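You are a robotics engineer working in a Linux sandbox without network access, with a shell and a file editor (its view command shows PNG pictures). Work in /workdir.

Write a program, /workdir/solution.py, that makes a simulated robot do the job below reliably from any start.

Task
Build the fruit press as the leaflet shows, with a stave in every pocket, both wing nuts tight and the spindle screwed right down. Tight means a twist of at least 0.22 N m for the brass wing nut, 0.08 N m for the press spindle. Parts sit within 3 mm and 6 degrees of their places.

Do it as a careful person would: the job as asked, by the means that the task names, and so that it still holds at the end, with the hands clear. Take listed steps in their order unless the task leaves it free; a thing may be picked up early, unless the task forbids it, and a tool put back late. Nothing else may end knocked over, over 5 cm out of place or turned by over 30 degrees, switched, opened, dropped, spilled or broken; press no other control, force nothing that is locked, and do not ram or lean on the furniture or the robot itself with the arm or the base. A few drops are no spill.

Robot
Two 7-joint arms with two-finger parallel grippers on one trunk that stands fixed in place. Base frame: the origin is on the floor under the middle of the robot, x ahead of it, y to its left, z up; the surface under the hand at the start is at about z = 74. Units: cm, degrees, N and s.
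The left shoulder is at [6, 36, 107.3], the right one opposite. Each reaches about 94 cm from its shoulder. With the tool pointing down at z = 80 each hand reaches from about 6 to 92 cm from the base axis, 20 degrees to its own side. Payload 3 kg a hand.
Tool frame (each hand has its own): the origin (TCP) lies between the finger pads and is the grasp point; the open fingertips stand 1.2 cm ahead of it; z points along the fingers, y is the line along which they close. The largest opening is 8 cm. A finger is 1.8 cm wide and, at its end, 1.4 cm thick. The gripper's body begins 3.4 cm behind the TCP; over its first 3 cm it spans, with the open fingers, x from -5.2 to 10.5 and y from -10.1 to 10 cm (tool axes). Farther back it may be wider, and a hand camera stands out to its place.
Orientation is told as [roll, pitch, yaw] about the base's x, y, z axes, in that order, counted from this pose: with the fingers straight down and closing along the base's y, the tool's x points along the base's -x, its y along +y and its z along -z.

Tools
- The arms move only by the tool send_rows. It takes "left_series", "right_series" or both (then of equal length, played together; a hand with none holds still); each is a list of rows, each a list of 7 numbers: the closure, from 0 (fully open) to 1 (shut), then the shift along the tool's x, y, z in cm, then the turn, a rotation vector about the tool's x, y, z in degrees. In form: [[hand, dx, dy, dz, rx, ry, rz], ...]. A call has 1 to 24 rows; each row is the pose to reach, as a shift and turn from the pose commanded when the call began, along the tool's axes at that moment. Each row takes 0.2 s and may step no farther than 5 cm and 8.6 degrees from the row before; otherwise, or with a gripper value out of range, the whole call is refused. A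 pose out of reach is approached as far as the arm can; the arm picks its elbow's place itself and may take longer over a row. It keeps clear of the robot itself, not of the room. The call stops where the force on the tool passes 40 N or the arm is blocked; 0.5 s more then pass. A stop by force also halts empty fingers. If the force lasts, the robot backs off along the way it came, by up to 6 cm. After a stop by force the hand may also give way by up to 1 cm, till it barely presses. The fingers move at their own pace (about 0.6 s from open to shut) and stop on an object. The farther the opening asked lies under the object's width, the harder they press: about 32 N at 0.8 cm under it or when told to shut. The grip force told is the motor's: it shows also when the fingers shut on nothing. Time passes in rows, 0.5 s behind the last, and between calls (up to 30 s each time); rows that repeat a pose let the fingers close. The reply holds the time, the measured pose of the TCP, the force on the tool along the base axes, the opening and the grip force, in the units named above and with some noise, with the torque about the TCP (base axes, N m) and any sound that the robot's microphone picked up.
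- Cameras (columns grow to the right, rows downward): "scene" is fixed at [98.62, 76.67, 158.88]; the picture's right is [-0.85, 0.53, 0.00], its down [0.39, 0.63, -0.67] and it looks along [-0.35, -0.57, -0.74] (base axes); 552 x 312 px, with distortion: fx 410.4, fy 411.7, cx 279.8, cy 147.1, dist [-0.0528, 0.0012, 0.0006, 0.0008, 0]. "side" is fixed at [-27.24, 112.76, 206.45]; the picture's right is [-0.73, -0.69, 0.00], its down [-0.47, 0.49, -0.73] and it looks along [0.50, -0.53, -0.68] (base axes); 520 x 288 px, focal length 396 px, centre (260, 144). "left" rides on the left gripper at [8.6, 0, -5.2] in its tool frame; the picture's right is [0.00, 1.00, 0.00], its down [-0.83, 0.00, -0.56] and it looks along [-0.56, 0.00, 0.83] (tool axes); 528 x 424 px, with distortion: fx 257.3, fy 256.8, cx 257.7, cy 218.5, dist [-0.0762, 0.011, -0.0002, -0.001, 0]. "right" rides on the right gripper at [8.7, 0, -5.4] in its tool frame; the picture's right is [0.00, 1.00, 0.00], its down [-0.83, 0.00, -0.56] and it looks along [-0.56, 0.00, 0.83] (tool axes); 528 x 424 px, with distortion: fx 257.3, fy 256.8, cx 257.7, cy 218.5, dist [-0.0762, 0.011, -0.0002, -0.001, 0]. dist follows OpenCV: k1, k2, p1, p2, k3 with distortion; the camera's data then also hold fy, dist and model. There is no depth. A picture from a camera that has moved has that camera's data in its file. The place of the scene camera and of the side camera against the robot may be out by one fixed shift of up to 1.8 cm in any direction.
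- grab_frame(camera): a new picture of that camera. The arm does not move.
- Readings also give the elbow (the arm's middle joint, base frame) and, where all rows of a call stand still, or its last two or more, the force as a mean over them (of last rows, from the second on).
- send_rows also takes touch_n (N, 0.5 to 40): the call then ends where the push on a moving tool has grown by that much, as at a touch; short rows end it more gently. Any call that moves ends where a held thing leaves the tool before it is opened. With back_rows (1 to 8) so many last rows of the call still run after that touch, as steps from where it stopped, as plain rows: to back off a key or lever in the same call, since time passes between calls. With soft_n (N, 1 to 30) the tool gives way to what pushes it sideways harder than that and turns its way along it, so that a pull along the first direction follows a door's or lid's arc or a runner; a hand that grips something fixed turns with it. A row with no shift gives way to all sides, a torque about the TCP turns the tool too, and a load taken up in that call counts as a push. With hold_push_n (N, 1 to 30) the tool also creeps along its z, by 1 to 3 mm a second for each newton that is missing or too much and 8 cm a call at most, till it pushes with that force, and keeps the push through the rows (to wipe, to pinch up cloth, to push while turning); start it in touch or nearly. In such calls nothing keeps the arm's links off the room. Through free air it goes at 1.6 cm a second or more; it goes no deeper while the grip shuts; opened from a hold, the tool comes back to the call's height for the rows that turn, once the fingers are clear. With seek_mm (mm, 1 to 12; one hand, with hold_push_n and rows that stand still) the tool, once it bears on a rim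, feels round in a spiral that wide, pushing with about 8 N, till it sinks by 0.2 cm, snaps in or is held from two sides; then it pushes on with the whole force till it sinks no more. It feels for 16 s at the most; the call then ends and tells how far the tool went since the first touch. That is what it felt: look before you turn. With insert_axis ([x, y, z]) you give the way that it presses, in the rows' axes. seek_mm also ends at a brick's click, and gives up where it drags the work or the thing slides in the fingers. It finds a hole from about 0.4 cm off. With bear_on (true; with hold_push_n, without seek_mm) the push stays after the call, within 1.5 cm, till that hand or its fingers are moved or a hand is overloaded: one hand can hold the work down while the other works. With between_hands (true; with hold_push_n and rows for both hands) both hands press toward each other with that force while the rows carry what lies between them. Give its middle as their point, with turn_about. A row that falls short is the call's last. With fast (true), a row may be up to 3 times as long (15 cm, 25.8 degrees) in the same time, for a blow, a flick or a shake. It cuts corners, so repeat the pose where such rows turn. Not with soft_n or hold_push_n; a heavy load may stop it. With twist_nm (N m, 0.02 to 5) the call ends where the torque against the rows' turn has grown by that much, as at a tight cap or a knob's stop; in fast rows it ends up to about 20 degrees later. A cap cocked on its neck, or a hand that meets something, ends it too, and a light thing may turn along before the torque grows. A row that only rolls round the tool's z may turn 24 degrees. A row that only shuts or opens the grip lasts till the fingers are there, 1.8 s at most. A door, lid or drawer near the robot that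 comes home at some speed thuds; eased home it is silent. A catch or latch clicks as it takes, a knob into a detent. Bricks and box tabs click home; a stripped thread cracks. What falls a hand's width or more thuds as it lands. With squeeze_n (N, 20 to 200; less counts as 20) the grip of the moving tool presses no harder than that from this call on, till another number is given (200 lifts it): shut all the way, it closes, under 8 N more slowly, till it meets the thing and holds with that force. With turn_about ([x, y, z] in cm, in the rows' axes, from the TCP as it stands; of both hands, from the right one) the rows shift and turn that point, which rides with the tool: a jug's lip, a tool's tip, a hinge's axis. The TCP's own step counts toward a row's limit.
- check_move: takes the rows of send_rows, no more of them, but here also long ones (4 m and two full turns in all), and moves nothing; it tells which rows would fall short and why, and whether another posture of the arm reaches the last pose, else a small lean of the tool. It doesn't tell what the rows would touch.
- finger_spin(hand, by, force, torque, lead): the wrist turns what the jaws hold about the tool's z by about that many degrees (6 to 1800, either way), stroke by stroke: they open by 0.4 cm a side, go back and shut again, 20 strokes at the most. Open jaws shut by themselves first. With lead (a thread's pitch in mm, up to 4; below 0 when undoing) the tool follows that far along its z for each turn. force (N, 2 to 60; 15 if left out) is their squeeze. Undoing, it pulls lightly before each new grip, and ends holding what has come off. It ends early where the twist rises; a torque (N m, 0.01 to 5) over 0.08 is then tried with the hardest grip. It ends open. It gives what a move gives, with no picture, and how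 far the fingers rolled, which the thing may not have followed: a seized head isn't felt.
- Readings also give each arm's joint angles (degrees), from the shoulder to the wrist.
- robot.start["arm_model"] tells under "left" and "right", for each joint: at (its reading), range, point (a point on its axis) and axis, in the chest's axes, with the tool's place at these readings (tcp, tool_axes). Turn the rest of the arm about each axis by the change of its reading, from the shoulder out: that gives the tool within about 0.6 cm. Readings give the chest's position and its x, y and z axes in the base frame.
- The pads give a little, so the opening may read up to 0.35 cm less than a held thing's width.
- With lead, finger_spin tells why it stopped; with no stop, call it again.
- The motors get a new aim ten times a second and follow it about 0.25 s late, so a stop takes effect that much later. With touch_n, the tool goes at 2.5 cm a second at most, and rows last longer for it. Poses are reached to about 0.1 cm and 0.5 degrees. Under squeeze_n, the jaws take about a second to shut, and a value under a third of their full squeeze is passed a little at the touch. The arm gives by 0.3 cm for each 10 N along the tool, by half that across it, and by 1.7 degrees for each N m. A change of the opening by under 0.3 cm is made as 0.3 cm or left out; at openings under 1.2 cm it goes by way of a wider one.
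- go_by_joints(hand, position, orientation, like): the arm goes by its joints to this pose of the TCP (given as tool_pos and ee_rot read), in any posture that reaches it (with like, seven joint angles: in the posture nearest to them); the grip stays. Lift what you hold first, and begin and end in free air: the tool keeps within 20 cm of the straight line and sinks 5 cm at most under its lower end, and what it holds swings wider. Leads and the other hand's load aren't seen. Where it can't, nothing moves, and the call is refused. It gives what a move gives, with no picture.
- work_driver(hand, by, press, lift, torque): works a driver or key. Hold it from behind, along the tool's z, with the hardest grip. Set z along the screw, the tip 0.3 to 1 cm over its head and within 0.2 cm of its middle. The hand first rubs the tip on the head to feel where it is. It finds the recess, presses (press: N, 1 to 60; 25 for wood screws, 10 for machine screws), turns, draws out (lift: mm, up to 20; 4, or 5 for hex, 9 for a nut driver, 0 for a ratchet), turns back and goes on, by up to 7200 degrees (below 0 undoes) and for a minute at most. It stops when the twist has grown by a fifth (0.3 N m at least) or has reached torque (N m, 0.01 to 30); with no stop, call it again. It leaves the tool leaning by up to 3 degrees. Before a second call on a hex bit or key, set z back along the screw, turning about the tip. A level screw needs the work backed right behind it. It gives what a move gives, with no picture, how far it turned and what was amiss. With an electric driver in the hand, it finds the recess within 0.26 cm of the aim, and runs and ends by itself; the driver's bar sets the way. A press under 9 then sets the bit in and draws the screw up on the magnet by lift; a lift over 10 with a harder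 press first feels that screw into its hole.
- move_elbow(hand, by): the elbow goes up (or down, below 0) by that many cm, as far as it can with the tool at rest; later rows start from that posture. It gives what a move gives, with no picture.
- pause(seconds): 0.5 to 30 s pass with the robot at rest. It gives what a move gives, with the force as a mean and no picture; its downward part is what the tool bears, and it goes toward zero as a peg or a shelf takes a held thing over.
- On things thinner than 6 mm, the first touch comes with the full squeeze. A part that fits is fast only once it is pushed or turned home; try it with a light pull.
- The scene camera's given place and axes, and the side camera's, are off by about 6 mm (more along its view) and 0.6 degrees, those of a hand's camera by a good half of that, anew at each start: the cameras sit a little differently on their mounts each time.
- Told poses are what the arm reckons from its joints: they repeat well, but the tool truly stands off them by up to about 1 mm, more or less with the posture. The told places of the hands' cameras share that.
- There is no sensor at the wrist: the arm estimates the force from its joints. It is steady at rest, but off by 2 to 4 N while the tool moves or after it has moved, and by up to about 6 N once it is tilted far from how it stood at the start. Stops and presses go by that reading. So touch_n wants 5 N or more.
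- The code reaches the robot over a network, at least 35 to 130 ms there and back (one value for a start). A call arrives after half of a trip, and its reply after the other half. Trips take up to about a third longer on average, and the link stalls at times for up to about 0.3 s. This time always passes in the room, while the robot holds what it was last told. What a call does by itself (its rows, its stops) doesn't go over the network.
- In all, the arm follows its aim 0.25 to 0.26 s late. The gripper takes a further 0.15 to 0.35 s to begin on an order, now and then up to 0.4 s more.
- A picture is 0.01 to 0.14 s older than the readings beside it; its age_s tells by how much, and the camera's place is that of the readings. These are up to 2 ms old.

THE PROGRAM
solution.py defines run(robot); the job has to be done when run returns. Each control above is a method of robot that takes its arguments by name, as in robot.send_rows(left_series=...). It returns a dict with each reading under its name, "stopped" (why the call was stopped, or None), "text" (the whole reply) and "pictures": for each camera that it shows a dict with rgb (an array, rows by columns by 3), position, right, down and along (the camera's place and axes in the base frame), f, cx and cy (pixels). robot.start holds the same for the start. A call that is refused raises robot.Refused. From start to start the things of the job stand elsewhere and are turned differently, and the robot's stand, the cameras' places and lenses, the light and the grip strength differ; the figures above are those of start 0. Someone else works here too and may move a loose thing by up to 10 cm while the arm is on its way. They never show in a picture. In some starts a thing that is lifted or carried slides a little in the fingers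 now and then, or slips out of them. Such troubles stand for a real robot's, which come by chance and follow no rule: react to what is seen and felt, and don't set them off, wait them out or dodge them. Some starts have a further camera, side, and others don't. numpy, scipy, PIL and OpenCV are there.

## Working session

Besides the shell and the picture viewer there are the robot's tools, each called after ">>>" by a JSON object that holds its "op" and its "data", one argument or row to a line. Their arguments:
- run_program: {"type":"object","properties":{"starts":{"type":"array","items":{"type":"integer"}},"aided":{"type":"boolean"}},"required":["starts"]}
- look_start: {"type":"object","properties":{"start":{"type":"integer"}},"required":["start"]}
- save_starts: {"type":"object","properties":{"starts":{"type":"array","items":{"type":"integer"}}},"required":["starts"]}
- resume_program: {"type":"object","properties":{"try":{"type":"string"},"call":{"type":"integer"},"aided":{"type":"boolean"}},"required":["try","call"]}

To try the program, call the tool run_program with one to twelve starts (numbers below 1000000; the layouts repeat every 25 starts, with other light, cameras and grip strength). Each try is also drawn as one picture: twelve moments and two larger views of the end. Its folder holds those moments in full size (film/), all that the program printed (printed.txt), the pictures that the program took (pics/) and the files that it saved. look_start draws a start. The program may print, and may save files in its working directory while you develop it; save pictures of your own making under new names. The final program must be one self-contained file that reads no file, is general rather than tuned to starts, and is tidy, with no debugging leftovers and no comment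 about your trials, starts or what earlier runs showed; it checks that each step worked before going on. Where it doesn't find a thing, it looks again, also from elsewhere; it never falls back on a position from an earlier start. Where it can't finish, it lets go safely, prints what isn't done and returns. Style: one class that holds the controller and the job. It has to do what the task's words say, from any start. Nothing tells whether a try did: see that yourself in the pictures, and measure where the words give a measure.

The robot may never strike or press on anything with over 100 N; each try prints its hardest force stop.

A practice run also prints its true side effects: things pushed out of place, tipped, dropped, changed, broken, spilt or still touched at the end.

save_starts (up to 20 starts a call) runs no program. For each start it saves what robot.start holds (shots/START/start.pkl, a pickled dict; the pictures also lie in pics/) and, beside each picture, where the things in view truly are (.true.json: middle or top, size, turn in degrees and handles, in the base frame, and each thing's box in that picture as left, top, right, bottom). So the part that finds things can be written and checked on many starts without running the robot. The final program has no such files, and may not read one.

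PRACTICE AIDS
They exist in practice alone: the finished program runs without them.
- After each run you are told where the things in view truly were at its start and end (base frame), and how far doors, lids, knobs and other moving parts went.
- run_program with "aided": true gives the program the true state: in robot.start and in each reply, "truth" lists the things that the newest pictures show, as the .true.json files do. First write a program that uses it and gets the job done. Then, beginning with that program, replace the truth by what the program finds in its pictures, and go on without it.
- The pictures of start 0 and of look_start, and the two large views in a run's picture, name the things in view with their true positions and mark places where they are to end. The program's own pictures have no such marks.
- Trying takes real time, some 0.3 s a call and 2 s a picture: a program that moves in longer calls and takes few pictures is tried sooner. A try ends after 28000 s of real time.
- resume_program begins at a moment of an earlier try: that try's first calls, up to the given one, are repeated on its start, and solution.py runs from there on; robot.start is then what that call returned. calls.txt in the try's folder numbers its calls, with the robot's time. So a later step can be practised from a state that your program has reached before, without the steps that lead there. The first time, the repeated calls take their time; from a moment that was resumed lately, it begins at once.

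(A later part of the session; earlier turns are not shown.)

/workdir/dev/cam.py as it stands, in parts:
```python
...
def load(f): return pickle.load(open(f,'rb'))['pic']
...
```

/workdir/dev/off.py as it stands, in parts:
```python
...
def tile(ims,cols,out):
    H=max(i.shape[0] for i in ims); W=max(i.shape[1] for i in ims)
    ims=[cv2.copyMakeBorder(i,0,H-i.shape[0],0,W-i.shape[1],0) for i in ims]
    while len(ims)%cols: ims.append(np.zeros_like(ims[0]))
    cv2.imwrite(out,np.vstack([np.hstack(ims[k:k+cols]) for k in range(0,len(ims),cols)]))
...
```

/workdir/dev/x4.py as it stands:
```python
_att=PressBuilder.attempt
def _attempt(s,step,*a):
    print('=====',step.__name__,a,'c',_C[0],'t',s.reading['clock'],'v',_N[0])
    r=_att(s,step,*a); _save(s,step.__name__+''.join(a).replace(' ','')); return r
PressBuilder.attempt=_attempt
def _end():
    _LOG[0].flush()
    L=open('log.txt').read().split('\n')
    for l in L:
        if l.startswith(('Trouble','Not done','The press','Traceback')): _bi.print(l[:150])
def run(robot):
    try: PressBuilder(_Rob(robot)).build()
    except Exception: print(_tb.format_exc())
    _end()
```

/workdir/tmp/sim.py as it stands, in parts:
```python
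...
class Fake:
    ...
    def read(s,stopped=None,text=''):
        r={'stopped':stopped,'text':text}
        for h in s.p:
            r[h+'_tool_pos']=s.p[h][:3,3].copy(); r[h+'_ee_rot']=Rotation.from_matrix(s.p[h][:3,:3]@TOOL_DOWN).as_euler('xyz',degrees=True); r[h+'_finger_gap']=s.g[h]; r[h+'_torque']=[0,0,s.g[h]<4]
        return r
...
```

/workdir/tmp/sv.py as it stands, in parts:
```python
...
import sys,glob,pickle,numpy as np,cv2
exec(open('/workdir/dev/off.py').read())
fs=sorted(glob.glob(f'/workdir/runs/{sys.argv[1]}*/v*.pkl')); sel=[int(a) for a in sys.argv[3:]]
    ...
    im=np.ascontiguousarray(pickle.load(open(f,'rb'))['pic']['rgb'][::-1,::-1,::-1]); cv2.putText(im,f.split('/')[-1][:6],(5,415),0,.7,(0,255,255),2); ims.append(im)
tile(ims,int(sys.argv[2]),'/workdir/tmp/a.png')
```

>>> {"op": "run_program", "data": {
  "starts": [1,2,3,4,5,6,7,8,9,10,11,12],
  "aided": true
}}

```text
start 1: the program ran to its end; ended at 1389 s after 811 calls; force stops 0; side effects: none; picture: runs/034_start1/film.png
truly, at the start (base frame, cm): press pan middle [76.0, 16.2, 81.7], turned 172.0 degrees; drain plate middle [82.6, 38.7, 75.3], turned 58.0 degrees; beech stave middle [56.8, 51.6, 79.0], turned -84.0 degrees; beech stave middle [57.3, 46.2, 79.0], turned -84.0 degrees; beech stave middle [57.9, 40.8, 79.0], turned -84.0 degrees; beech stave middle [58.5, 35.5, 79.0], turned -84.0 degrees; beech stave middle [61.8, 52.1, 79.0], turned -84.0 degrees; beech stave middle [62.3, 46.7, 79.0], turned -84.0 degrees; beech stave middle [62.9, 41.3, 79.0], turned -84.0 degrees; beech stave middle [63.4, 36.0, 79.0], turned -84.0 degrees; beech stave middle [66.7, 52.6, 79.0], turned -84.0 degrees; beech stave middle [67.3, 47.2, 79.0],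 turned -84.0 degrees; beech stave middle [67.9, 41.9, 79.0], turned -84.0 degrees; beech stave middle [68.4, 36.5, 79.0], turned -84.0 degrees; red hoop middle [86.7, -17.6, 74.8], turned 12.0 degrees; pressure plate middle [77.6, 61.4, 76.7], turned -75.0 degrees
truly, at the end (base frame, cm): press pan middle [65.7, 11.8, 81.7], turned 138.0 degrees; drain plate middle [64.9, 10.9, 78.3], turned 31.0 degrees; beech stave middle [62.0, 15.3, 81.5], turned -147.0 degrees; beech stave middle [64.6, 16.1, 81.5], turned 3.0 degrees; beech stave middle [67.3, 15.6, 81.5], turned -27.0 degrees; beech stave middle [69.3, 13.8, 81.5], turned -57.0 degrees; beech stave middle [70.2, 11.2, 81.5], turned -87.0 degrees; beech stave middle [69.6, 8.5, 81.5], turned -117.0 degrees; beech stave middle [67.8, 6.5, 81.5], turned -147.0 degrees; beech stave middle [65.2, 5.7, 81.5], turned 3.0 degrees; beech stave middle [62.6, 6.2, 81.5], turned -27.0 degrees; beech stave middle [60.6, 8.0, 81.5], turned -57.0 degrees; beech stave middle [59.7, 10.6, 81.5], turned -87.0 degrees; beech stave middle [60.3, 13.3, 81.5], turned -117.0 degrees; red hoop middle [65.0, 11.0, 85.4], turned 138.0 degrees; pressure plate middle [64.9, 10.9, 82.3], turned -132.0 degrees
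Trouble: the stave 1 is not seen in the fingers.
Trouble: the first nut is not where it was seen.
The press is built.

start 2: the program ran to its end; ended at 1280 s after 738 calls; force stops 0; side effects: none; picture: runs/034_start2/film.png
truly, at the start (base frame, cm): press pan middle [73.9, 14.1, 81.7], turned 104.0 degrees; drain plate middle [74.4, 41.5, 75.3], turned -178.0 degrees; beech stave middle [51.7, 51.4, 79.0], turned -90.0 degrees; beech stave middle [51.7, 46.0, 79.0], turned -90.0 degrees; beech stave middle [51.7, 40.6, 79.0], turned -90.0 degrees; beech stave middle [51.7, 35.2, 79.0], turned -90.0 degrees; beech stave middle [56.7, 51.4, 79.0], turned -90.0 degrees; beech stave middle [56.7, 46.0, 79.0], turned -90.0 degrees; beech stave middle [56.7, 40.6, 79.0], turned -90.0 degrees; beech stave middle [56.7, 35.2, 79.0], turned -90.0 degrees; beech stave middle [61.7, 51.4, 79.0], turned -90.0 degrees; beech stave middle [61.7, 46.0, 79.0], turned -90.0 degrees; beech stave middle [61.7, 40.6, 79.0], turned -90.0 degrees; beech stave middle [61.7, 35.2, 79.0], turned -90.0 degrees; red hoop middle [80.0, -16.4, 74.8], turned 141.0 degrees; pressure plate middle [86.9, 50.2, 76.7], turned 20.0 degrees
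truly, at the end (base frame, cm): press pan middle [61.6, 11.0, 81.7], turned 134.0 degrees; drain plate middle [60.9, 10.2, 78.3], turned 135.0 degrees; beech stave middle [58.2, 14.8, 81.5], turned -151.0 degrees; beech stave middle [60.8, 15.4, 81.5], turned -1.0 degrees; beech stave middle [63.5, 14.7, 81.5], turned -31.0 degrees; beech stave middle [65.4, 12.7, 81.5], turned -61.0 degrees; beech stave middle [66.0, 10.1, 81.5], turned -91.0 degrees; beech stave middle [65.3, 7.5, 81.5], turned -121.0 degrees; beech stave middle [63.3, 5.6, 81.5], turned -151.0 degrees; beech stave middle [60.7, 5.0, 81.5], turned -1.0 degrees; beech stave middle [58.1, 5.7, 81.5], turned -31.0 degrees; beech stave middle [56.2, 7.7, 81.5], turned -61.0 degrees; beech stave middle [55.6, 10.3, 81.5], turned -91.0 degrees; beech stave middle [56.3, 12.9, 81.5], turned -121.0 degrees; red hoop middle [60.9, 10.2, 85.4], turned 134.0 degrees; pressure plate middle [60.8, 10.1, 82.3], turned -41.0 degrees
The press is built.

start 3: the program ran to its end; ended at 1219 s after 714 calls; force stops 0; side effects: none; picture: runs/034_start3/film.png
truly, at the start (base frame, cm): press pan middle [60.8, -0.5, 81.7], turned 81.0 degrees; drain plate middle [79.1, 25.3, 75.3], turned -111.0 degrees; beech stave middle [49.7, 34.8, 79.0], turned -83.0 degrees; beech stave middle [50.4, 29.4, 79.0], turned -83.0 degrees; beech stave middle [51.0, 24.1, 79.0], turned -83.0 degrees; beech stave middle [51.7, 18.7, 79.0], turned -83.0 degrees; beech stave middle [54.7, 35.4, 79.0], turned -83.0 degrees; beech stave middle [55.3, 30.1, 79.0], turned -83.0 degrees; beech stave middle [56.0, 24.7, 79.0], turned -83.0 degrees; beech stave middle [56.7, 19.3, 79.0], turned -83.0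 degrees; beech stave middle [59.7, 36.0, 79.0], turned -83.0 degrees; beech stave middle [60.3, 30.7, 79.0], turned -83.0 degrees; beech stave middle [61.0, 25.3, 79.0], turned -83.0 degrees; beech stave middle [61.6, 19.9, 79.0], turned -83.0 degrees; red hoop middle [78.4, -31.2, 74.8], turned 85.0 degrees; pressure plate middle [76.4, 42.7, 76.7], turned 64.0 degrees
truly, at the end (base frame, cm): press pan middle [60.7, -0.5, 81.7], turned 81.0 degrees; drain plate middle [59.5, -0.2, 78.3], turned -120.0 degrees; beech stave middle [61.6, 4.5, 81.5], turned -24.0 degrees; beech stave middle [63.7, 2.8, 81.5], turned -54.0 degrees; beech stave middle [64.7, 0.3, 81.5], turned -84.0 degrees; beech stave middle [64.3, -2.4, 81.5], turned -114.0 degrees; beech stave middle [62.6, -4.5, 81.5], turned -144.0 degrees; beech stave middle [60.1, -5.5, 81.5], turned 6.0 degrees; beech stave middle [57.4, -5.1, 81.5], turned -24.0 degrees; beech stave middle [55.4, -3.4, 81.5], turned -54.0 degrees; beech stave middle [54.4, -0.8, 81.5], turned -83.0 degrees; beech stave middle [54.7, 1.8, 81.5], turned -113.0 degrees; beech stave middle [56.4, 4.0, 81.5], turned -144.0 degrees; beech stave middle [59.0, 4.9, 81.5], turned 7.0 degrees; red hoop middle [59.4, -0.3, 85.4], turned -98.0 degrees; pressure plate middle [59.6, -0.3, 82.3], turned 41.0 degrees
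The press is built.

start 4: the program ran to its end; ended at 1286 s after 777 calls; force stops 0; side effects: none; picture: runs/034_start4/film.png
truly, at the start (base frame, cm): press pan middle [71.3, 1.3, 81.7], turned -97.0 degrees; drain plate middle [75.0, 23.9, 75.3], turned -19.0 degrees; beech stave middle [53.3, 41.1, 79.0], turned -88.0 degrees; beech stave middle [53.5, 35.8, 79.0], turned -88.0 degrees; beech stave middle [53.7, 30.4, 79.0], turned -88.0 degrees; beech stave middle [53.9, 25.0, 79.0], turned -88.0 degrees; beech stave middle [58.3, 41.3, 79.0], turned -88.0 degrees; beech stave middle [58.5, 35.9, 79.0], turned -88.0 degrees; beech stave middle [58.7, 30.5, 79.0], turned -88.0 degrees; beech stave middle [58.9, 25.1, 79.0], turned -88.0 degrees; beech stave middle [63.3, 41.5, 79.0], turned -88.0 degrees; beech stave middle [63.5, 36.1, 79.0], turned -88.0 degrees; beech stave middle [63.7, 30.7, 79.0], turned -88.0 degrees; beech stave middle [63.9, 25.3, 79.0], turned -88.0 degrees; red hoop middle [73.1, -25.3, 74.8], turned 90.0 degrees; pressure plate middle [79.0, 44.4, 76.7], turned 33.0 degrees
truly, at the end (base frame, cm): press pan middle [63.7, 0.9, 81.7], turned -82.0 degrees; drain plate middle [64.8, 1.0, 78.3], turned -68.0 degrees; beech stave middle [64.2, -4.1, 81.5], turned -7.0 degrees; beech stave middle [61.7, -3.1, 81.5], turned -37.0 degrees; beech stave middle [60.1, -1.0, 81.5], turned -67.0 degrees; beech stave middle [59.7, 1.7, 81.5], turned -97.0 degrees; beech stave middle [60.7, 4.2, 81.5], turned -127.0 degrees; beech stave middle [62.9, 5.9, 81.5], turned -157.0 degrees; beech stave middle [65.5, 6.3, 81.5], turned -7.0 degrees; beech stave middle [68.0, 5.2, 81.5], turned -37.0 degrees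; beech stave middle [69.7, 3.1, 81.5], turned -67.0 degrees; beech stave middle [70.0, 0.4, 81.5], turned -97.0 degrees; beech stave middle [69.0, -2.1, 81.5], turned -127.0 degrees; beech stave middle [66.9, -3.7, 81.5], turned -157.0 degrees; red hoop middle [64.7, 1.0, 85.4], turned 98.0 degrees; pressure plate middle [64.9, 1.0, 82.3], turned 26.0 degrees
The press is built.

start 5: the program ran to its end; ended at 1903 s after 1283 calls; force stops 0; side effects: none; picture: runs/034_start5/film.png
truly, at the start (base frame, cm): press pan middle [50.7, 12.7, 81.7], turned -170.0 degrees; drain plate middle [68.1, 31.5, 75.3], turned 149.0 degrees; beech stave middle [41.9, 43.2, 79.0], turned -70.0 degrees; beech stave middle [43.8, 38.1, 79.0], turned -70.0 degrees; beech stave middle [45.6, 33.0, 79.0], turned -70.0 degrees; beech stave middle [47.4, 27.9, 79.0], turned -70.0 degrees; beech stave middle [46.6, 44.9, 79.0], turned -70.0 degrees; beech stave middle [48.5, 39.8, 79.0], turned -70.0 degrees; beech stave middle [50.3, 34.7, 79.0], turned -70.0 degrees; beech stave middle [52.1, 29.6, 79.0], turned -70.0 degrees; beech stave middle [51.3, 46.6, 79.0], turned -70.0 degrees; beech stave middle [53.2, 41.5, 79.0], turned -70.0 degrees; beech stave middle [55.0, 36.4, 79.0], turned -70.0 degrees; beech stave middle [56.8, 31.3, 79.0], turned -70.0 degrees; red hoop middle [63.1, -14.5, 74.8], turned 92.0 degrees; pressure plate middle [70.5, 45.4, 76.7], turned 161.0 degrees
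truly, at the end (base frame, cm): press pan middle [50.7, 12.7, 81.7], turned -170.0 degrees; drain plate middle [51.0, 11.5, 78.3], turned 156.0 degrees; beech stave middle [45.6, 11.9, 81.5], turned -94.0 degrees; beech stave middle [46.6, 14.5, 81.5], turned -125.0 degrees; beech stave middle [48.6, 16.2, 81.5], turned -155.0 degrees; beech stave middle [51.4, 16.7, 81.5], turned -5.0 degrees; beech stave middle [53.9, 15.8, 81.5], turned -35.0 degrees; beech stave middle [55.6, 13.8, 81.5], turned -65.0 degrees; beech stave middle [56.1, 11.1, 81.5], turned -94.0 degrees; beech stave middle [55.2, 8.5, 81.5], turned -124.0 degrees; beech stave middle [53.2, 6.7, 81.5], turned -154.0 degrees; beech stave middle [50.5, 6.2, 81.5], turned -5.0 degrees; beech stave middle [48.0, 7.2, 81.5], turned -34.0 degrees; beech stave middle [46.1, 9.2, 81.5], turned -65.0 degrees; red hoop middle [50.9, 11.5, 85.4], turned -169.0 degrees; pressure plate middle [51.0, 11.4, 82.3], turned 141.0 degrees
Trouble: the second nut slipped out of the fingers.
Trouble: the second nut slipped out of the fingers.
Trouble: the second nut is nowhere to be seen.
Trouble: the second nut is nowhere to be seen.
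Trouble: the second nut is nowhere to be seen.
Trouble: the second nut is nowhere to be seen.
Trouble: the second nut is nowhere to be seen.
Trouble: the second nut is nowhere to be seen.
Trouble: the second nut is nowhere to be seen.
Trouble: the second nut is nowhere to be seen.
Trouble: the second nut is nowhere to be seen.
Trouble: the second nut is nowhere to be seen.
Not done: second nut, spindle.

start 6: the program ran to its end; ended at 418 s after 243 calls; force stops 0; side effects: none; picture: runs/034_start6/film.png
truly, at the start (base frame, cm): press pan middle [73.1, 3.0, 81.7], turned -173.0 degrees; drain plate middle [92.8, 23.5, 75.3], turned 108.0 degrees; beech stave middle [60.5, 43.3, 79.0], turned -99.0 degrees; beech stave middle [59.7, 38.0, 79.0], turned -99.0 degrees; beech stave middle [58.9, 32.7, 79.0], turned -99.0 degrees; beech stave middle [58.1, 27.3, 79.0], turned -99.0 degrees; beech stave middle [65.5, 42.6, 79.0], turned -99.0 degrees; beech stave middle [64.7, 37.2, 79.0], turned -99.0 degrees; beech stave middle [63.9, 31.9, 79.0], turned -99.0 degrees; beech stave middle [63.1, 26.6, 79.0], turned -99.0 degrees; beech stave middle [70.4, 41.8, 79.0], turned -99.0 degrees; beech stave middle [69.6, 36.5, 79.0], turned -99.0 degrees; beech stave middle [68.8, 31.2, 79.0], turned -99.0 degrees; beech stave middle [68.0, 25.8, 79.0], turned -99.0 degrees; red hoop middle [88.0, -27.2, 74.8], turned 41.0 degrees; pressure plate middle [89.3, 49.0, 76.7], turned -32.0 degrees
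truly, at the end (base frame, cm): press pan middle [65.5, 7.1, 81.7], turned 132.0 degrees; drain plate middle [64.7, 6.3, 78.3], turned 105.0 degrees; beech stave middle [60.5, 43.3, 79.0], turned -99.0 degrees; beech stave middle [59.7, 38.0, 79.0], turned -99.0 degrees; beech stave middle [58.9, 32.7, 79.0], turned -99.0 degrees; beech stave middle [58.1, 27.3, 79.0], turned -99.0 degrees; beech stave middle [65.5, 42.6, 79.0], turned -99.0 degrees; beech stave middle [64.7, 37.2, 79.0], turned -99.0 degrees; beech stave middle [63.9, 31.9, 79.0], turned -99.0 degrees; beech stave middle [63.1, 26.6, 79.0], turned -99.0 degrees; beech stave middle [70.4, 41.9, 79.0], turned -98.0 degrees; beech stave middle [59.9, 3.9, 81.5], turned -63.0 degrees; beech stave middle [59.4, 6.6, 81.5], turned -93.0 degrees; beech stave middle [60.3, 9.1, 81.5], turned -123.0 degrees; red hoop middle [88.0, -27.2, 74.8], turned 41.0 degrees; pressure plate middle [89.3, 49.0, 76.7], turned -32.0 degrees
Trouble: the stave 4 slipped out of the fingers.
Traceback (most recent call last):

start 7: the program ran to its end; ended at 417 s after 255 calls; force stops 0; side effects: none; picture: runs/034_start7/film.png
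truly, at the start (base frame, cm): press pan middle [66.7, 11.0, 81.7], turned -3.0 degrees; drain plate middle [81.3, 40.0, 75.3], turned 168.0 degrees; beech stave middle [57.5, 52.8, 79.0], turned -108.0 degrees; beech stave middle [55.8, 47.7, 79.0], turned -108.0 degrees; beech stave middle [54.1, 42.6, 79.0], turned -108.0 degrees; beech stave middle [52.4, 37.5, 79.0], turned -108.0 degrees; beech stave middle [62.2, 51.3, 79.0], turned -108.0 degrees; beech stave middle [60.6, 46.1, 79.0], turned -108.0 degrees; beech stave middle [58.9, 41.0, 79.0], turned -108.0 degrees; beech stave middle [57.2, 35.9, 79.0], turned -108.0 degrees; beech stave middle [67.0, 49.7, 79.0], turned -108.0 degrees; beech stave middle [65.3, 44.6, 79.0], turned -108.0 degrees; beech stave middle [63.6, 39.4, 79.0], turned -108.0 degrees; beech stave middle [61.9, 34.3, 79.0], turned -108.0 degrees; red hoop middle [81.0, -9.1, 74.8], turned -80.0 degrees; pressure plate middle [73.1, 63.6, 76.7], turned -73.0 degrees
truly, at the end (base frame, cm): press pan middle [59.5, 10.6, 81.7], turned -42.0 degrees; drain plate middle [60.3, 11.5, 78.3], turned 136.0 degrees; beech stave middle [57.5, 52.8, 79.0], turned -108.0 degrees; beech stave middle [55.8, 47.7, 79.0], turned -108.0 degrees; beech stave middle [54.1, 42.6, 79.0], turned -108.0 degrees; beech stave middle [52.4, 37.5, 79.0], turned -108.0 degrees; beech stave middle [62.2, 51.3, 79.0], turned -108.0 degrees; beech stave middle [60.6, 46.1, 79.0], turned -108.0 degrees; beech stave middle [58.9, 41.0, 79.0], turned -108.0 degrees; beech stave middle [57.2, 35.9, 79.0], turned -108.0 degrees; beech stave middle [67.0, 49.7, 79.0], turned -108.0 degrees; beech stave middle [65.3, 44.6, 79.0], turned -108.0 degrees; beech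 stave middle [63.6, 39.4, 79.0], turned -108.0 degrees; beech stave middle [62.0, 34.3, 79.0], turned -109.0 degrees; red hoop middle [81.0, -9.1, 74.8], turned -80.0 degrees; pressure plate middle [73.1, 63.6, 76.7], turned -73.0 degrees
Trouble: the pan is not where it was seen.
Trouble: the drain slipped out of the fingers.
Trouble: the drain slipped out of the fingers.
Trouble: the stave 1 slipped out of the fingers.
Traceback (most recent call last):

start 8: the program ran to its end; ended at 1277 s after 754 calls; force stops 0; side effects: none; picture: runs/034_start8/film.png
truly, at the start (base frame, cm): press pan middle [79.1, 12.6, 81.7], turned -6.0 degrees; drain plate middle [76.2, 31.7, 75.3], turned -3.0 degrees; beech stave middle [57.4, 44.4, 79.0], turned -87.0 degrees; beech stave middle [57.7, 39.0, 79.0], turned -87.0 degrees; beech stave middle [58.0, 33.6, 79.0], turned -87.0 degrees; beech stave middle [58.2, 28.2, 79.0], turned -87.0 degrees; beech stave middle [62.4, 44.7, 79.0], turned -87.0 degrees; beech stave middle [62.7, 39.3, 79.0], turned -87.0 degrees; beech stave middle [62.9, 33.9, 79.0], turned -87.0 degrees; beech stave middle [63.2, 28.5, 79.0], turned -87.0 degrees; beech stave middle [67.4, 44.9, 79.0], turned -87.0 degrees; beech stave middle [67.7, 39.5, 79.0], turned -87.0 degrees; beech stave middle [67.9, 34.1, 79.0], turned -87.0 degrees; beech stave middle [68.2, 28.7, 79.0], turned -87.0 degrees; red hoop middle [79.8, -18.8, 74.8], turned -90.0 degrees; pressure plate middle [80.5, 44.4, 76.7], turned 5.0 degrees
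truly, at the end (base frame, cm): press pan middle [64.5, 10.1, 81.7], turned -50.0 degrees; drain plate middle [65.4, 10.9, 78.3], turned 82.0 degrees; beech stave middle [64.9, 5.7, 81.5], turned -5.0 degrees; beech stave middle [60.7, 8.7, 81.5], turned -65.0 degrees; beech stave middle [60.2, 11.4, 81.5], turned -95.0 degrees; beech stave middle [61.2, 14.0, 81.5], turned -125.0 degrees; beech stave middle [63.3, 15.7, 81.5], turned 24.0 degrees; beech stave middle [65.9, 16.2, 81.5], turned -5.0 degrees; beech stave middle [68.5, 15.2, 81.5], turned -35.0 degrees; beech stave middle [70.2, 13.1, 81.5], turned -66.0 degrees; beech stave middle [70.6, 10.4, 81.5], turned -95.0 degrees; beech stave middle [69.7, 7.9, 81.5], turned -126.0 degrees; red hoop middle [65.4, 10.9, 85.4], turned -50.0 degrees; pressure plate middle [65.5, 10.9, 82.3], turned -31.0 degrees; press crossbar middle [65.4, 10.9, 88.4], turned 129.0 degrees; brass wing nut middle [72.4, 2.4, 89.6], turned 6.0 degrees
The press is built.

start 9: the program ran to its end; ended at 1174 s after 715 calls; force stops 0; side effects: none; picture: runs/034_start9/film.png
truly, at the start (base frame, cm): press pan middle [61.9, -0.5, 81.7], turned -33.0 degrees; drain plate middle [78.7, 22.9, 75.3], turned -98.0 degrees; beech stave middle [51.0, 41.9, 79.0], turned -91.0 degrees; beech stave middle [50.9, 36.5, 79.0], turned -91.0 degrees; beech stave middle [50.8, 31.1, 79.0], turned -91.0 degrees; beech stave middle [50.7, 25.7, 79.0], turned -91.0 degrees; beech stave middle [56.0, 41.9, 79.0], turned -91.0 degrees; beech stave middle [55.9, 36.5, 79.0], turned -91.0 degrees; beech stave middle [55.8, 31.1, 79.0], turned -91.0 degrees; beech stave middle [55.7, 25.7, 79.0], turned -91.0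 degrees; beech stave middle [61.0, 41.8, 79.0], turned -91.0 degrees; beech stave middle [60.9, 36.4, 79.0], turned -91.0 degrees; beech stave middle [60.8, 31.0, 79.0], turned -91.0 degrees; beech stave middle [60.7, 25.6, 79.0], turned -91.0 degrees; red hoop middle [76.5, -27.6, 74.8], turned -127.0 degrees; pressure plate middle [80.2, 39.4, 76.7], turned 139.0 degrees
truly, at the end (base frame, cm): press pan middle [61.9, -0.6, 81.7], turned -33.0 degrees; drain plate middle [62.6, 0.4, 78.3], turned -101.0 degrees; beech stave middle [66.1, -3.4, 81.5], turned -138.0 degrees; beech stave middle [63.7, -4.7, 81.5], turned 12.0 degrees; beech stave middle [61.0, -4.5, 81.5], turned -18.0 degrees; beech stave middle [58.7, -3.1, 81.5], turned -48.0 degrees; beech stave middle [57.4, -0.7, 81.5], turned -78.0 degrees; beech stave middle [57.6, 2.0, 81.5], turned -108.0 degrees; beech stave middle [59.0, 4.3, 81.5], turned -138.0 degrees; beech stave middle [61.4, 5.5, 81.5], turned -168.0 degrees; beech stave middle [64.1, 5.4, 81.5], turned -18.0 degrees; beech stave middle [66.4, 4.0, 81.5], turned -48.0 degrees; beech stave middle [67.7, 1.6, 81.5], turned -77.0 degrees; beech stave middle [67.6, -1.1, 81.5], turned -108.0 degrees; red hoop middle [62.5, 0.4, 85.4], turned 147.0 degrees; pressure plate middle [62.6, 0.5, 82.3], turned 92.0 degrees
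Trouble: the hoop is not where it was seen.
The press is built.

start 10: the program ran to its end; ended at 1254 s after 739 calls; force stops 0; side effects: none; picture: runs/034_start10/film.png
truly, at the start (base frame, cm): press pan middle [80.3, 1.7, 81.7], turned -106.0 degrees; drain plate middle [83.2, 35.5, 75.3], turned -53.0 degrees; beech stave middle [59.6, 45.6, 79.0], turned -80.0 degrees; beech stave middle [60.5, 40.3, 79.0], turned -80.0 degrees; beech stave middle [61.5, 35.0, 79.0], turned -80.0 degrees; beech stave middle [62.4, 29.7, 79.0], turned -80.0 degrees; beech stave middle [64.5, 46.5, 79.0], turned -80.0 degrees; beech stave middle [65.4, 41.2, 79.0], turned -80.0 degrees; beech stave middle [66.4, 35.9, 79.0], turned -80.0 degrees; beech stave middle [67.3, 30.6, 79.0], turned -80.0 degrees; beech stave middle [69.4, 47.4, 79.0], turned -80.0 degrees; beech stave middle [70.4, 42.1, 79.0], turned -80.0 degrees; beech stave middle [71.3, 36.7, 79.0], turned -80.0 degrees; beech stave middle [72.2, 31.4, 79.0], turned -80.0 degrees; red hoop middle [84.8, -23.9, 74.8], turned -89.0 degrees; pressure plate middle [88.6, 50.1, 76.7], turned 11.0 degrees
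truly, at the end (base frame, cm): press pan middle [64.1, 1.8, 81.7], turned -68.0 degrees; drain plate middle [65.2, 2.2, 78.3], turned -120.0 degrees; beech stave middle [65.8, -3.0, 81.5], turned 7.0 degrees; beech stave middle [63.2, -2.6, 81.5], turned -23.0 degrees; beech stave middle [61.0, -0.9, 81.5], turned -53.0 degrees; beech stave middle [60.0, 1.6, 81.5], turned -83.0 degrees; beech stave middle [60.4, 4.3, 81.5], turned -113.0 degrees; beech stave middle [62.1, 6.5, 81.5], turned -143.0 degrees; beech stave middle [64.5, 7.4, 81.5], turned 7.0 degrees; beech stave middle [67.2, 7.1, 81.5], turned -23.0 degrees; beech stave middle [69.3, 5.4, 81.5], turned -53.0 degrees; beech stave middle [70.4, 2.9, 81.5], turned -83.0 degrees; beech stave middle [70.0, 0.2, 81.5], turned -113.0 degrees; beech stave middle [68.4, -2.0, 81.5], turned -143.0 degrees; red hoop middle [65.3, 2.3, 85.4], turned -68.0 degrees; pressure plate middle [65.2, 2.2, 82.3], turned -58.0 degrees
The press is built.

start 11: the program ran to its end; ended at 412 s after 252 calls; force stops 0; side effects: none; picture: runs/034_start11/film.png
truly, at the start (base frame, cm): press pan middle [79.6, 11.2, 81.7], turned 3.0 degrees; drain plate middle [92.3, 35.0, 75.3], turned -69.0 degrees; beech stave middle [64.7, 44.2, 79.0], turned -82.0 degrees; beech stave middle [65.5, 38.9, 79.0], turned -82.0 degrees; beech stave middle [66.2, 33.5, 79.0], turned -82.0 degrees; beech stave middle [66.9, 28.1, 79.0], turned -82.0 degrees; beech stave middle [69.7, 44.9, 79.0], turned -82.0 degrees; beech stave middle [70.4, 39.5, 79.0], turned -82.0 degrees; beech stave middle [71.1, 34.2, 79.0], turned -82.0 degrees; beech stave middle [71.9, 28.8, 79.0], turned -82.0 degrees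; beech stave middle [74.6, 45.5, 79.0], turned -82.0 degrees; beech stave middle [75.4, 40.2, 79.0], turned -82.0 degrees; beech stave middle [76.1, 34.8, 79.0], turned -82.0 degrees; beech stave middle [76.8, 29.5, 79.0], turned -82.0 degrees; red hoop middle [91.2, -16.2, 74.8], turned -120.0 degrees; pressure plate middle [91.5, 60.5, 76.7], turned 133.0 degrees
truly, at the end (base frame, cm): press pan middle [66.8, 7.4, 81.7], turned -61.0 degrees; drain plate middle [92.3, 35.0, 75.3], turned -69.0 degrees; beech stave middle [64.7, 44.2, 79.0], turned -82.0 degrees; beech stave middle [65.5, 38.8, 79.0], turned -82.0 degrees; beech stave middle [66.2, 33.5, 79.0], turned -82.0 degrees; beech stave middle [66.9, 28.1, 79.0], turned -82.0 degrees; beech stave middle [69.7, 44.9, 79.0], turned -82.0 degrees; beech stave middle [70.4, 39.5, 79.0], turned -82.0 degrees; beech stave middle [71.1, 34.2, 79.0], turned -82.0 degrees; beech stave middle [71.9, 28.7, 79.0], turned -81.0 degrees; beech stave middle [74.6, 45.5, 79.0], turned -82.0 degrees; beech stave middle [75.4, 40.2, 79.0], turned -82.0 degrees; beech stave middle [76.1, 34.8, 79.0], turned -82.0 degrees; beech stave middle [76.8, 29.5, 79.0], turned -82.0 degrees; red hoop middle [91.2, -16.2, 74.8], turned -120.0 degrees; pressure plate middle [91.5, 60.5, 76.7], turned 133.0 degrees
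Trouble: the hand met something above the drain.
Trouble: the hand met something above the drain.
Trouble: the hand met something above the drain.
Trouble: the hand met something above the drain.
Trouble: the hand met something above the drain.
Trouble: the hand met something above the drain.
Not done: drain, stave 1, stave 2, stave 3, stave 4, stave 5, stave 6, stave 7, stave 8, stave 9, stave 10, stave 11, stave 12, hoop, plate, beam, fir

start 12: the program ran to its end; ended at 1321 s after 769 calls; force stops 0; side effects: none; picture: runs/034_start12/film.png
truly, at the start (base frame, cm): press pan middle [72.3, 15.6, 81.7], turned 92.0 degrees; drain plate middle [89.1, 27.4, 75.3], turned 89.0 degrees; beech stave middle [60.3, 52.1, 79.0], turned -77.0 degrees; beech stave middle [61.5, 46.9, 79.0], turned -77.0 degrees; beech stave middle [62.7, 41.6, 79.0], turned -77.0 degrees; beech stave middle [63.8, 36.3, 79.0], turned -77.0 degrees; beech stave middle [65.1, 53.3, 79.0], turned -77.0 degrees; beech stave middle [66.3, 48.0, 79.0], turned -77.0 degrees; beech stave middle [67.5, 42.7, 79.0], turned -77.0 degrees; beech stave middle [68.7, 37.5, 79.0], turned -77.0 degrees; beech stave middle [70.0, 54.4, 79.0], turned -77.0 degrees; beech stave middle [71.2, 49.1, 79.0], turned -77.0 degrees; beech stave middle [72.4, 43.8, 79.0], turned -77.0 degrees; beech stave middle [73.6, 38.6, 79.0], turned -77.0 degrees; red hoop middle [80.6, -11.8, 74.8], turned 146.0 degrees; pressure plate middle [90.3, 49.9, 76.7], turned 36.0 degrees
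truly, at the end (base frame, cm): press pan middle [65.7, 13.4, 81.7], turned 133.0 degrees; drain plate middle [64.8, 12.6, 78.3], turned -168.0 degrees; beech stave middle [62.3, 17.2, 81.5], turned -152.0 degrees; beech stave middle [65.0, 17.9, 81.5], turned -2.0 degrees; beech stave middle [67.6, 17.1, 81.5], turned -32.0 degrees; beech stave middle [69.4, 15.1, 81.5], turned -62.0 degrees; beech stave middle [70.1, 12.4, 81.5], turned -92.0 degrees; beech stave middle [69.2, 9.8, 81.5], turned -122.0 degrees; beech stave middle [67.3, 8.0, 81.5], turned -152.0 degrees; beech stave middle [64.7, 7.4, 81.5], turned -2.0 degrees; beech stave middle [62.0, 8.2, 81.5], turned -32.0 degrees; beech stave middle [60.2, 10.1, 81.5], turned -62.0 degrees; beech stave middle [59.6, 12.8, 81.5], turned -92.0 degrees; beech stave middle [60.4, 15.4, 81.5], turned -122.0 degrees; red hoop middle [64.8, 12.7, 85.4], turned 133.0 degrees; pressure plate middle [64.8, 12.6, 82.3], turned 4.0 degrees
The press is built.
```

```bash
cd /workdir
for s in 5 6 7; do echo "--- $s"; grep -n -m4 -B7 "slipped" runs/034_start$s/log.txt | grep -v "fit share" | cut -c1-260; done
```

```text
--- 5
287-== STATE fastenfirstnut after call 500
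288-The first nut is in place.
289-===== fasten ('second nut',) c 500 t 804.5 v 68
291-    lower left 0.00 err [ 0.01 -0.02] [ 0.    0.   -0.01] c506 t816.5 r [ 52.27 -28.89  75.45  80.4    0.  ] F[-1.2, 0.7, 1.4] M[-0.14, -0.05, 0.06] gap 3.17
292-  took second nut cost 2.0 at [ 52.26 -28.87  74.    80.41   0.  ] c509 t819.9 r [ 52.27 -28.84  77.96  80.4    0.  ] F[-0.7, 0.7, 0.3] M[-0.14, -0.01, -0.12] gap 1.6
293-      !! 510 send_rows ['heard: thud', 'stopped in row 5 (right hand): the held thing left the tool; the commanded pose is now the measured one']
294:Trouble: the second nut slipped out of the fingers.
--
301-    hold [0.01 0.01 1.44] [ 0.36 -0.37  0.71]
303-    pan True [50.88 11.46 74.   10.55  0.  ]
304-    lower left 0.31 err [-0.04  0.01] [ 0.15 -0.02  0.21] c535 t861.7 r [  40.      9.45   90.8  -120.7     0.58] F[1.0, 0.9, 1.2] M[-0.03, 0.2, 0.04] gap 1.6 stop
305-    roll 250 -> -109 c536 t865.7 r [ 40.03   9.47  90.74 -11.2    0.28] F[-1.2, 0.4, 5.9] M[-0.08, 0.06, 0.13] gap 1.6
306-      !! 539 send_rows ['stopped in row 4 (right hand): the held thing left the tool; the commanded pose is now the measured one']
307:Trouble: the second nut slipped out of the fingers.
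--- 6
91-    lower left 0.30 err [ 0.02 -0.04] [ 0.25 -0.02  0.07] c226 t392.2 l [ 60.     3.87  85.72 -63.4    0.22] F[0.0, 0.7, 0.2] M[-0.22, -0.03, 0.11] gap 0.82 stop
92-== STATE fit_partstave3 after call 228
93-The stave 3 is in place.
94-===== fit_part ('stave 4',) c 228 t 395.0 v 46
96-    lower left 0.00 err [ 0.01 -0.  ] [ 0.08 -0.11 -0.03] c233 t402.9 l [ 70.51  41.92  83.2  -98.3    0.14] F[0.1, 0.7, -0.4] M[-0.09, -0.01, 0.11] gap 3.45
97-      !! 236 send_rows ['stopped in row 4 (left hand): the held thing left the tool; the commanded pose is now the measured one']
98:Trouble: the stave 4 slipped out of the fingers.
--- 7
79-== STATE lay_out after call 187
80-===== fit_part ('drain',) c 187 t 312.5 v 46
82-    lower left -0.03 err [-0.04 -0.03] [ 0.07 -0.07  0.  ] c193 t326.0 l [ 81.24  39.98  76.07 -45.     0.1 ] F[0.5, -1.2, 1.6] M[0.13, -0.03, 0.21] gap 5.59
83-  took drain cost 1.8 at [81.28 40.01 74.    0.    0.  ] c196 t329.3 l [ 81.27  40.02  78.65 -45.     0.2 ] F[0.1, -0.6, -2.3] M[0.1, -0.01, 0.02] gap 3.55
84-      !! 197 send_rows ['stopped in row 5 (left hand): the held thing left the tool; the commanded pose is now the measured one']
85:Trouble: the drain slipped out of the fingers.
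88-    lower left 0.00 err [ 0.05 -0.09] [ 0.14 -0.   -0.  ] c211 t352.9 l [ 80.68  39.54  76.1  -45.     0.14] F[0.1, -1.2, 0.4] M[0.11, -0.01, 0.11] gap 5.62
89-      !! 214 send_rows ['stopped in row 4 (left hand): the held thing left the tool; the commanded pose is now the measured one']
90:Trouble: the drain slipped out of the fingers.
--
100-    lower left 0.34 err [ 0.05 -0.02] [-0.2  -0.06 -0.26] c238 t392.9 l [ 60.38  11.43  79.13 -71.9    0.2 ] F[-0.2, -1.1, -0.1] M[0.27, -0.11, 0.03] gap 3.51 stop
101-== STATE fit_partdrain after call 240
102-The drain is in place.
103-===== fit_part ('stave 1',) c 240 t 395.2 v 56
105-    lower left 0.01 err [-0.   -0.02] [ 0.16  0.16 -0.07] c245 t402.4 l [  61.88   34.29   83.21 -108.4     0.22] F[1.4, -0.5, -0.5] M[0.07, 0.05, 0.02] gap 3.44
106-      !! 248 send_rows ['stopped in row 4 (left hand): the held thing left the tool; the commanded pose is now the measured one']
107:Trouble: the stave 1 slipped out of the fingers.
```

```bash
cd /workdir && sed -n 300,316p runs/034_start5/log.txt | cut -c1-200; echo; grep -m1 -B6 -A9 "Trouble" runs/034_start1/log.txt | cut -c1-200; echo; grep -B4 -A7 "Trouble: the first" runs/034_start1/log.txt | cut -c1-200; echo;  grep -m1 -B3 -A4 "Trouble" runs/034_start9/log.txt | cut -c1-200; echo;  grep -m1 -B4  "Trouble" runs/034_start11/log.txt | cut -c1-200; echo;  grep -m1 -B6 -A3  "Trouble" runs/034_start7/log.txt | cut -c1-200
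```

```text
     v74 fit share 0.51 moved [0.12 0.37 0.25] [ 3.09 -2.95  4.5 ] 
    hold [0.01 0.01 1.44] [ 0.36 -0.37  0.71]
     v74 fit share 0.86 moved [0.01 0.   0.  ] [0.   0.   0.03] 
    pan True [50.88 11.46 74.   10.55  0.  ]
    lower left 0.31 err [-0.04  0.01] [ 0.15 -0.02  0.21] c535 t861.7 r [  40.      9.45   90.8  -120.7     0.58] F[1.0, 0.9, 1.2] M[-0.03, 0.2, 0.04] gap 1.6 stop
    roll 250 -> -109 c536 t865.7 r [ 40.03   9.47  90.74 -11.2    0.28] F[-1.2, 0.4, 5.9] M[-0.08, 0.06, 0.13] gap 1.6
      !! 539 send_rows ['stopped in row 4 (right hand): the held thing left the tool; the commanded pose is now the measured one']
Trouble: the second nut slipped out of the fingers.
     v77 fit share 0.00 moved [0. 0. 0.] [0. 0. 0.] 
     v78 fit share 0.00 moved [0. 0. 0.] [0. 0. 0.] 
     v79 fit share 0.00 moved [0. 0. 0.] [0. 0. 0.] 
     v84 fit share 0.00 moved [0. 0. 0.] [0. 0. 0.] 
     v85 fit share 0.00 moved [0. 0. 0.] [0. 0. 0.] 
     v86 fit share 0.15 moved [-0.32  0.36  0.  ] [ 0.  0. -0.] 
     v89 fit share 0.00 moved [0. 0. 0.] [0. 0. 0.] 
     v90 fit share 0.00 moved [0. 0. 0.] [0. 0. 0.] 
     v91 fit share 0.00 moved [0. 0. 0.] [0. 0. 0.] 

     v50 fit share 0.95 moved [-0.01  0.08  0.  ] [ 0.    0.   -0.06] 
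    pan True [ 64.91  10.98  74.   -41.33   0.  ]
    lower left 1.70 err [0.06 0.06] [ 0.25 -0.23  0.09] c220 t369.6 l [  60.14   13.18   87.29 -116.21    2.71] F[0.3, 0.1, 1.7] M[0.19, 0.03, -0.11] gap 0.83 stop
     v51 fit share 0.45 moved [-0.09 -0.07 -0.08] [ 0.36 -0.09  0.09] 
     v51 fit share 0.45 moved [-0.2  -0.35  0.03] [ 2.71 -1.02  0.08] 
    hold [-0.15  0.01  8.9 ] [   3.73    0.16 -179.93]
Trouble: the stave 1 is not seen in the fingers.
     v52 fit share 0.40 moved [-0.08 -0.03 -0.04] [ 0.14 -0.04  0.16] 
     v52 fit share 0.51 moved [-0.19 -0.34  0.04] [ 2.66 -0.96  0.09] 
    hold [-0.1  -0.07  8.83] [  0.68  -0.66 179.96]
     v52 fit share 0.96 moved [ 0.01 -0.03  0.  ] [0.   0.   0.02] 
    pan True [ 64.92  10.95  74.   -41.31   0.  ]
    lower left 0.21 err [ 0.02 -0.08] [ 0.13 -0.04 -0.05] c232 t383.7 l [  60.31   13.34   85.74 -116.4     0.5 ] F[-3.4, 1.0, 3.6] M[0.0, 0.03, 0.13] gap 0.83
== STATE fit_partstave1 after call 234
The stave 1 is in place.
===== fit_part ('stave 2',) c 234 t 386.6 v 52

== STATE fit_partbeam after call 498
The beam is in place.
===== fasten ('first nut',) c 498 t 807.1 v 81
     v82 fit share 0.00 moved [0. 0. 0.] [0. 0. 0.] 
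Trouble: the first nut is not where it was seen.
     v85 fit share 0.80 moved [0.39 0.27 0.  ] [ 0.    0.   -2.41] 
     v86 fit share 0.79 moved [-0.03  0.03  0.  ] [0.   0.   1.05] 
    lower left -0.06 err [-0.01  0.08] [-0.1   0.18 -0.04] c516 t834.0 r [ 62.1  -21.47  75.39  28.6    0.2 ] F[0.3, 1.3, 2.9] M[0.03, 0.05, 0.02] gap 3.15
  took first nut cost 1.9 at [ 62.11 -21.55  74.    28.64   0.  ] c519 t837.7 r [ 62.18 -21.61  78.01  28.6    0.22] F[0.7, 0.4, -1.5] M[0.02, -0.01, -0.02] gap 1.59
     v87 fit share 0.75 moved [0.1  0.04 0.03] [ 0.36 -0.16 -0.19] 
     v87 fit share 0.75 moved [0.1  0.04 0.04] [ 0.33 -0.22 -0.26] 
    hold [0.13 0.02 1.39] [0.3  0.44 0.15]

The stave 12 is in place.
===== fit_part ('hoop',) c 385 t 559.1 v 61
     v62 fit share 0.18 moved [0.15 0.21 0.  ] [0.   0.   2.59] 
Trouble: the hoop is not where it was seen.
     v65 fit share 0.87 moved [-0.05 -0.05  0.  ] [0.   0.   0.09] 
     v66 fit share 0.70 moved [-0.04  0.02  0.  ] [0.   0.   0.24] 
    lower left 0.01 err [-0.02  0.07] [ 0.18 -0.26  0.07] c407 t598.9 r [  70.37  -22.9    75.51 -217.1     0.32] F[2.0, -0.1, 0.3] M[0.03, 0.18, 0.07] gap 3.81
  took hoop cost 2.0 at [  76.41  -27.53   74.   -217.17    0.  ] c410 t602.4 r [  70.37  -23.     78.03 -217.2     0.  ] F[1.8, -0.5, -1.5] M[0.12, 0.18, 0.01] gap 1.97

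     v51 fit share 0.93 moved [-0.17 -0.14  0.  ] [0. 0. 0.] 
      !! 219 send_rows ['the left forearm leant on something, up to 32 N', 'hardest press of base, trunk or arm so far: 32 N']
    lower left 1.18 err [0.36 0.17] [ 0.07 -0.91  0.2 ] c219 t363.1 l [  92.69   35.28   77.28 -164.8    30.9 ] F[0.2, 0.5, 0.6] M[0.09, 0.09, -0.02] gap 5.6
      !! 220 send_rows ['the left forearm leant on something, up to 33 N', 'hardest press of base, trunk or arm so far: 32 N']
Trouble: the hand met something above the drain.

    lower left 0.00 err [-0.01  0.1 ] [ 0.06 -0.22  0.12] c40 t64.8 l [ 66.7   12.4   78.65 -48.1    0.22] F[-0.7, -0.1, -0.2] M[-0.07, -0.33, 0.0] gap 3.22
     v13 fit share 0.96 moved [-0.06 -0.16  0.  ] [0.   0.   1.14] 
    pan True [  60.69   11.15   74.   -210.86    0.  ]
     v14 fit share 0.74 moved [0.49 0.49 0.  ] [0.   0.   0.68] [-0.05  0.09 -0.42  0.92  1.1   0.76]
     v14 fit share 0.67 moved [-0.15 -0.31  0.  ] [ 0.    0.   -0.05] [ 0.02 -0.03 -0.03 -0.03  0.91  0.61]
    pan False [  60.69   11.15   74.   -210.86    0.  ]
Trouble: the pan is not where it was seen.
     v17 fit share 0.20 moved [-0.04 -0.07  0.  ] [ 0.    0.   -0.32] 
     v17 fit share 0.76 moved [-0.4  -0.15  0.  ] [0.   0.   0.51] 
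     v17 fit share 0.83 moved [-0.09 -0.15  0.  ] [ 0.    0.   -0.12] 
```

```bash
cd /workdir && cat > tmp/mv.py <<'EOF'
# mv.py cols run:n,n,.. run:n,..  tile hand pictures from several runs
import sys,glob,pickle,numpy as np,cv2
exec(open('/workdir/dev/off.py').read())
ims=[]
for a in sys.argv[2:]:
    r,ns=a.split(':')
    for n in ns.split(','):
        f=glob.glob(f'/workdir/runs/{r}/v{int(n):03d}*.pkl')[0]
        im=np.ascontiguousarray(pickle.load(open(f,'rb'))['pic']['rgb'][::-1,::-1,::-1]); cv2.putText(im,r[9:]+' '+f.split('/')[-1][:6],(5,415),0,.7,(0,255,255),2); ims.append(im)
tile(ims,int(sys.argv[1]),'/workdir/tmp/a.png')
EOF
python3 tmp/mv.py 3 034_start5:75,76,70 034_start1:50,51,82; sed -n 87,89p runs/034_start7/log.txt | cut -c1-150; grep -B9 "lower left 1.70" runs/034_start1/log.txt | cut -c1-170
```

```text
     v51 fit share 0.97 moved [-0.01  0.02  0.  ] [0. 0. 0.] 
    lower left 0.00 err [ 0.05 -0.09] [ 0.14 -0.   -0.  ] c211 t352.9 l [ 80.68  39.54  76.1  -45.     0.14] F[0.1, -1.2, 0.4] M[0.11, -0.01, 0.11] ga
      !! 214 send_rows ['stopped in row 4 (left hand): the held thing left the tool; the commanded pose is now the measured one']
===== fit_part ('stave 1',) c 205 t 349.1 v 48
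     v49 fit share 0.79 moved [0.6  0.26 0.  ] [ 0.   0.  -0.1] 
    lower left 0.01 err [-0.06 -0.02] [ 0.02 -0.2  -0.  ] c210 t356.2 l [ 68.35  36.45  83.21 -84.1    0.2 ] F[-0.8, 2.1, 0.5] M[-0.08, -0.12, 0.02] gap 3.43
  took stave 1 cost 2.8 at [  68.41   36.47   74.5  -264.1     0.  ] c213 t359.9 l [ 68.4   36.46  85.69 -84.1    0.5 ] F[-0.2, 2.5, -0.9] M[-0.11, -0.02, -0.07] gap 0.83
     v50 fit share 0.47 moved [-0.04 -0.07 -0.05] [ 0.29 -0.27  0.  ] 
     v50 fit share 0.51 moved [ 0.12  0.16 -0.16] [-1.77  1.1  -0.13] 
    hold [-0.15  0.01  8.9 ] [   3.73    0.16 -179.93]
     v50 fit share 0.95 moved [-0.01  0.08  0.  ] [ 0.    0.   -0.06] 
    pan True [ 64.91  10.98  74.   -41.33   0.  ]
    lower left 1.70 err [0.06 0.06] [ 0.25 -0.23  0.09] c220 t369.6 l [  60.14   13.18   87.29 -116.21    2.71] F[0.3, 0.1, 1.7] M[0.19, 0.03, -0.11] gap 0.83 stop
```

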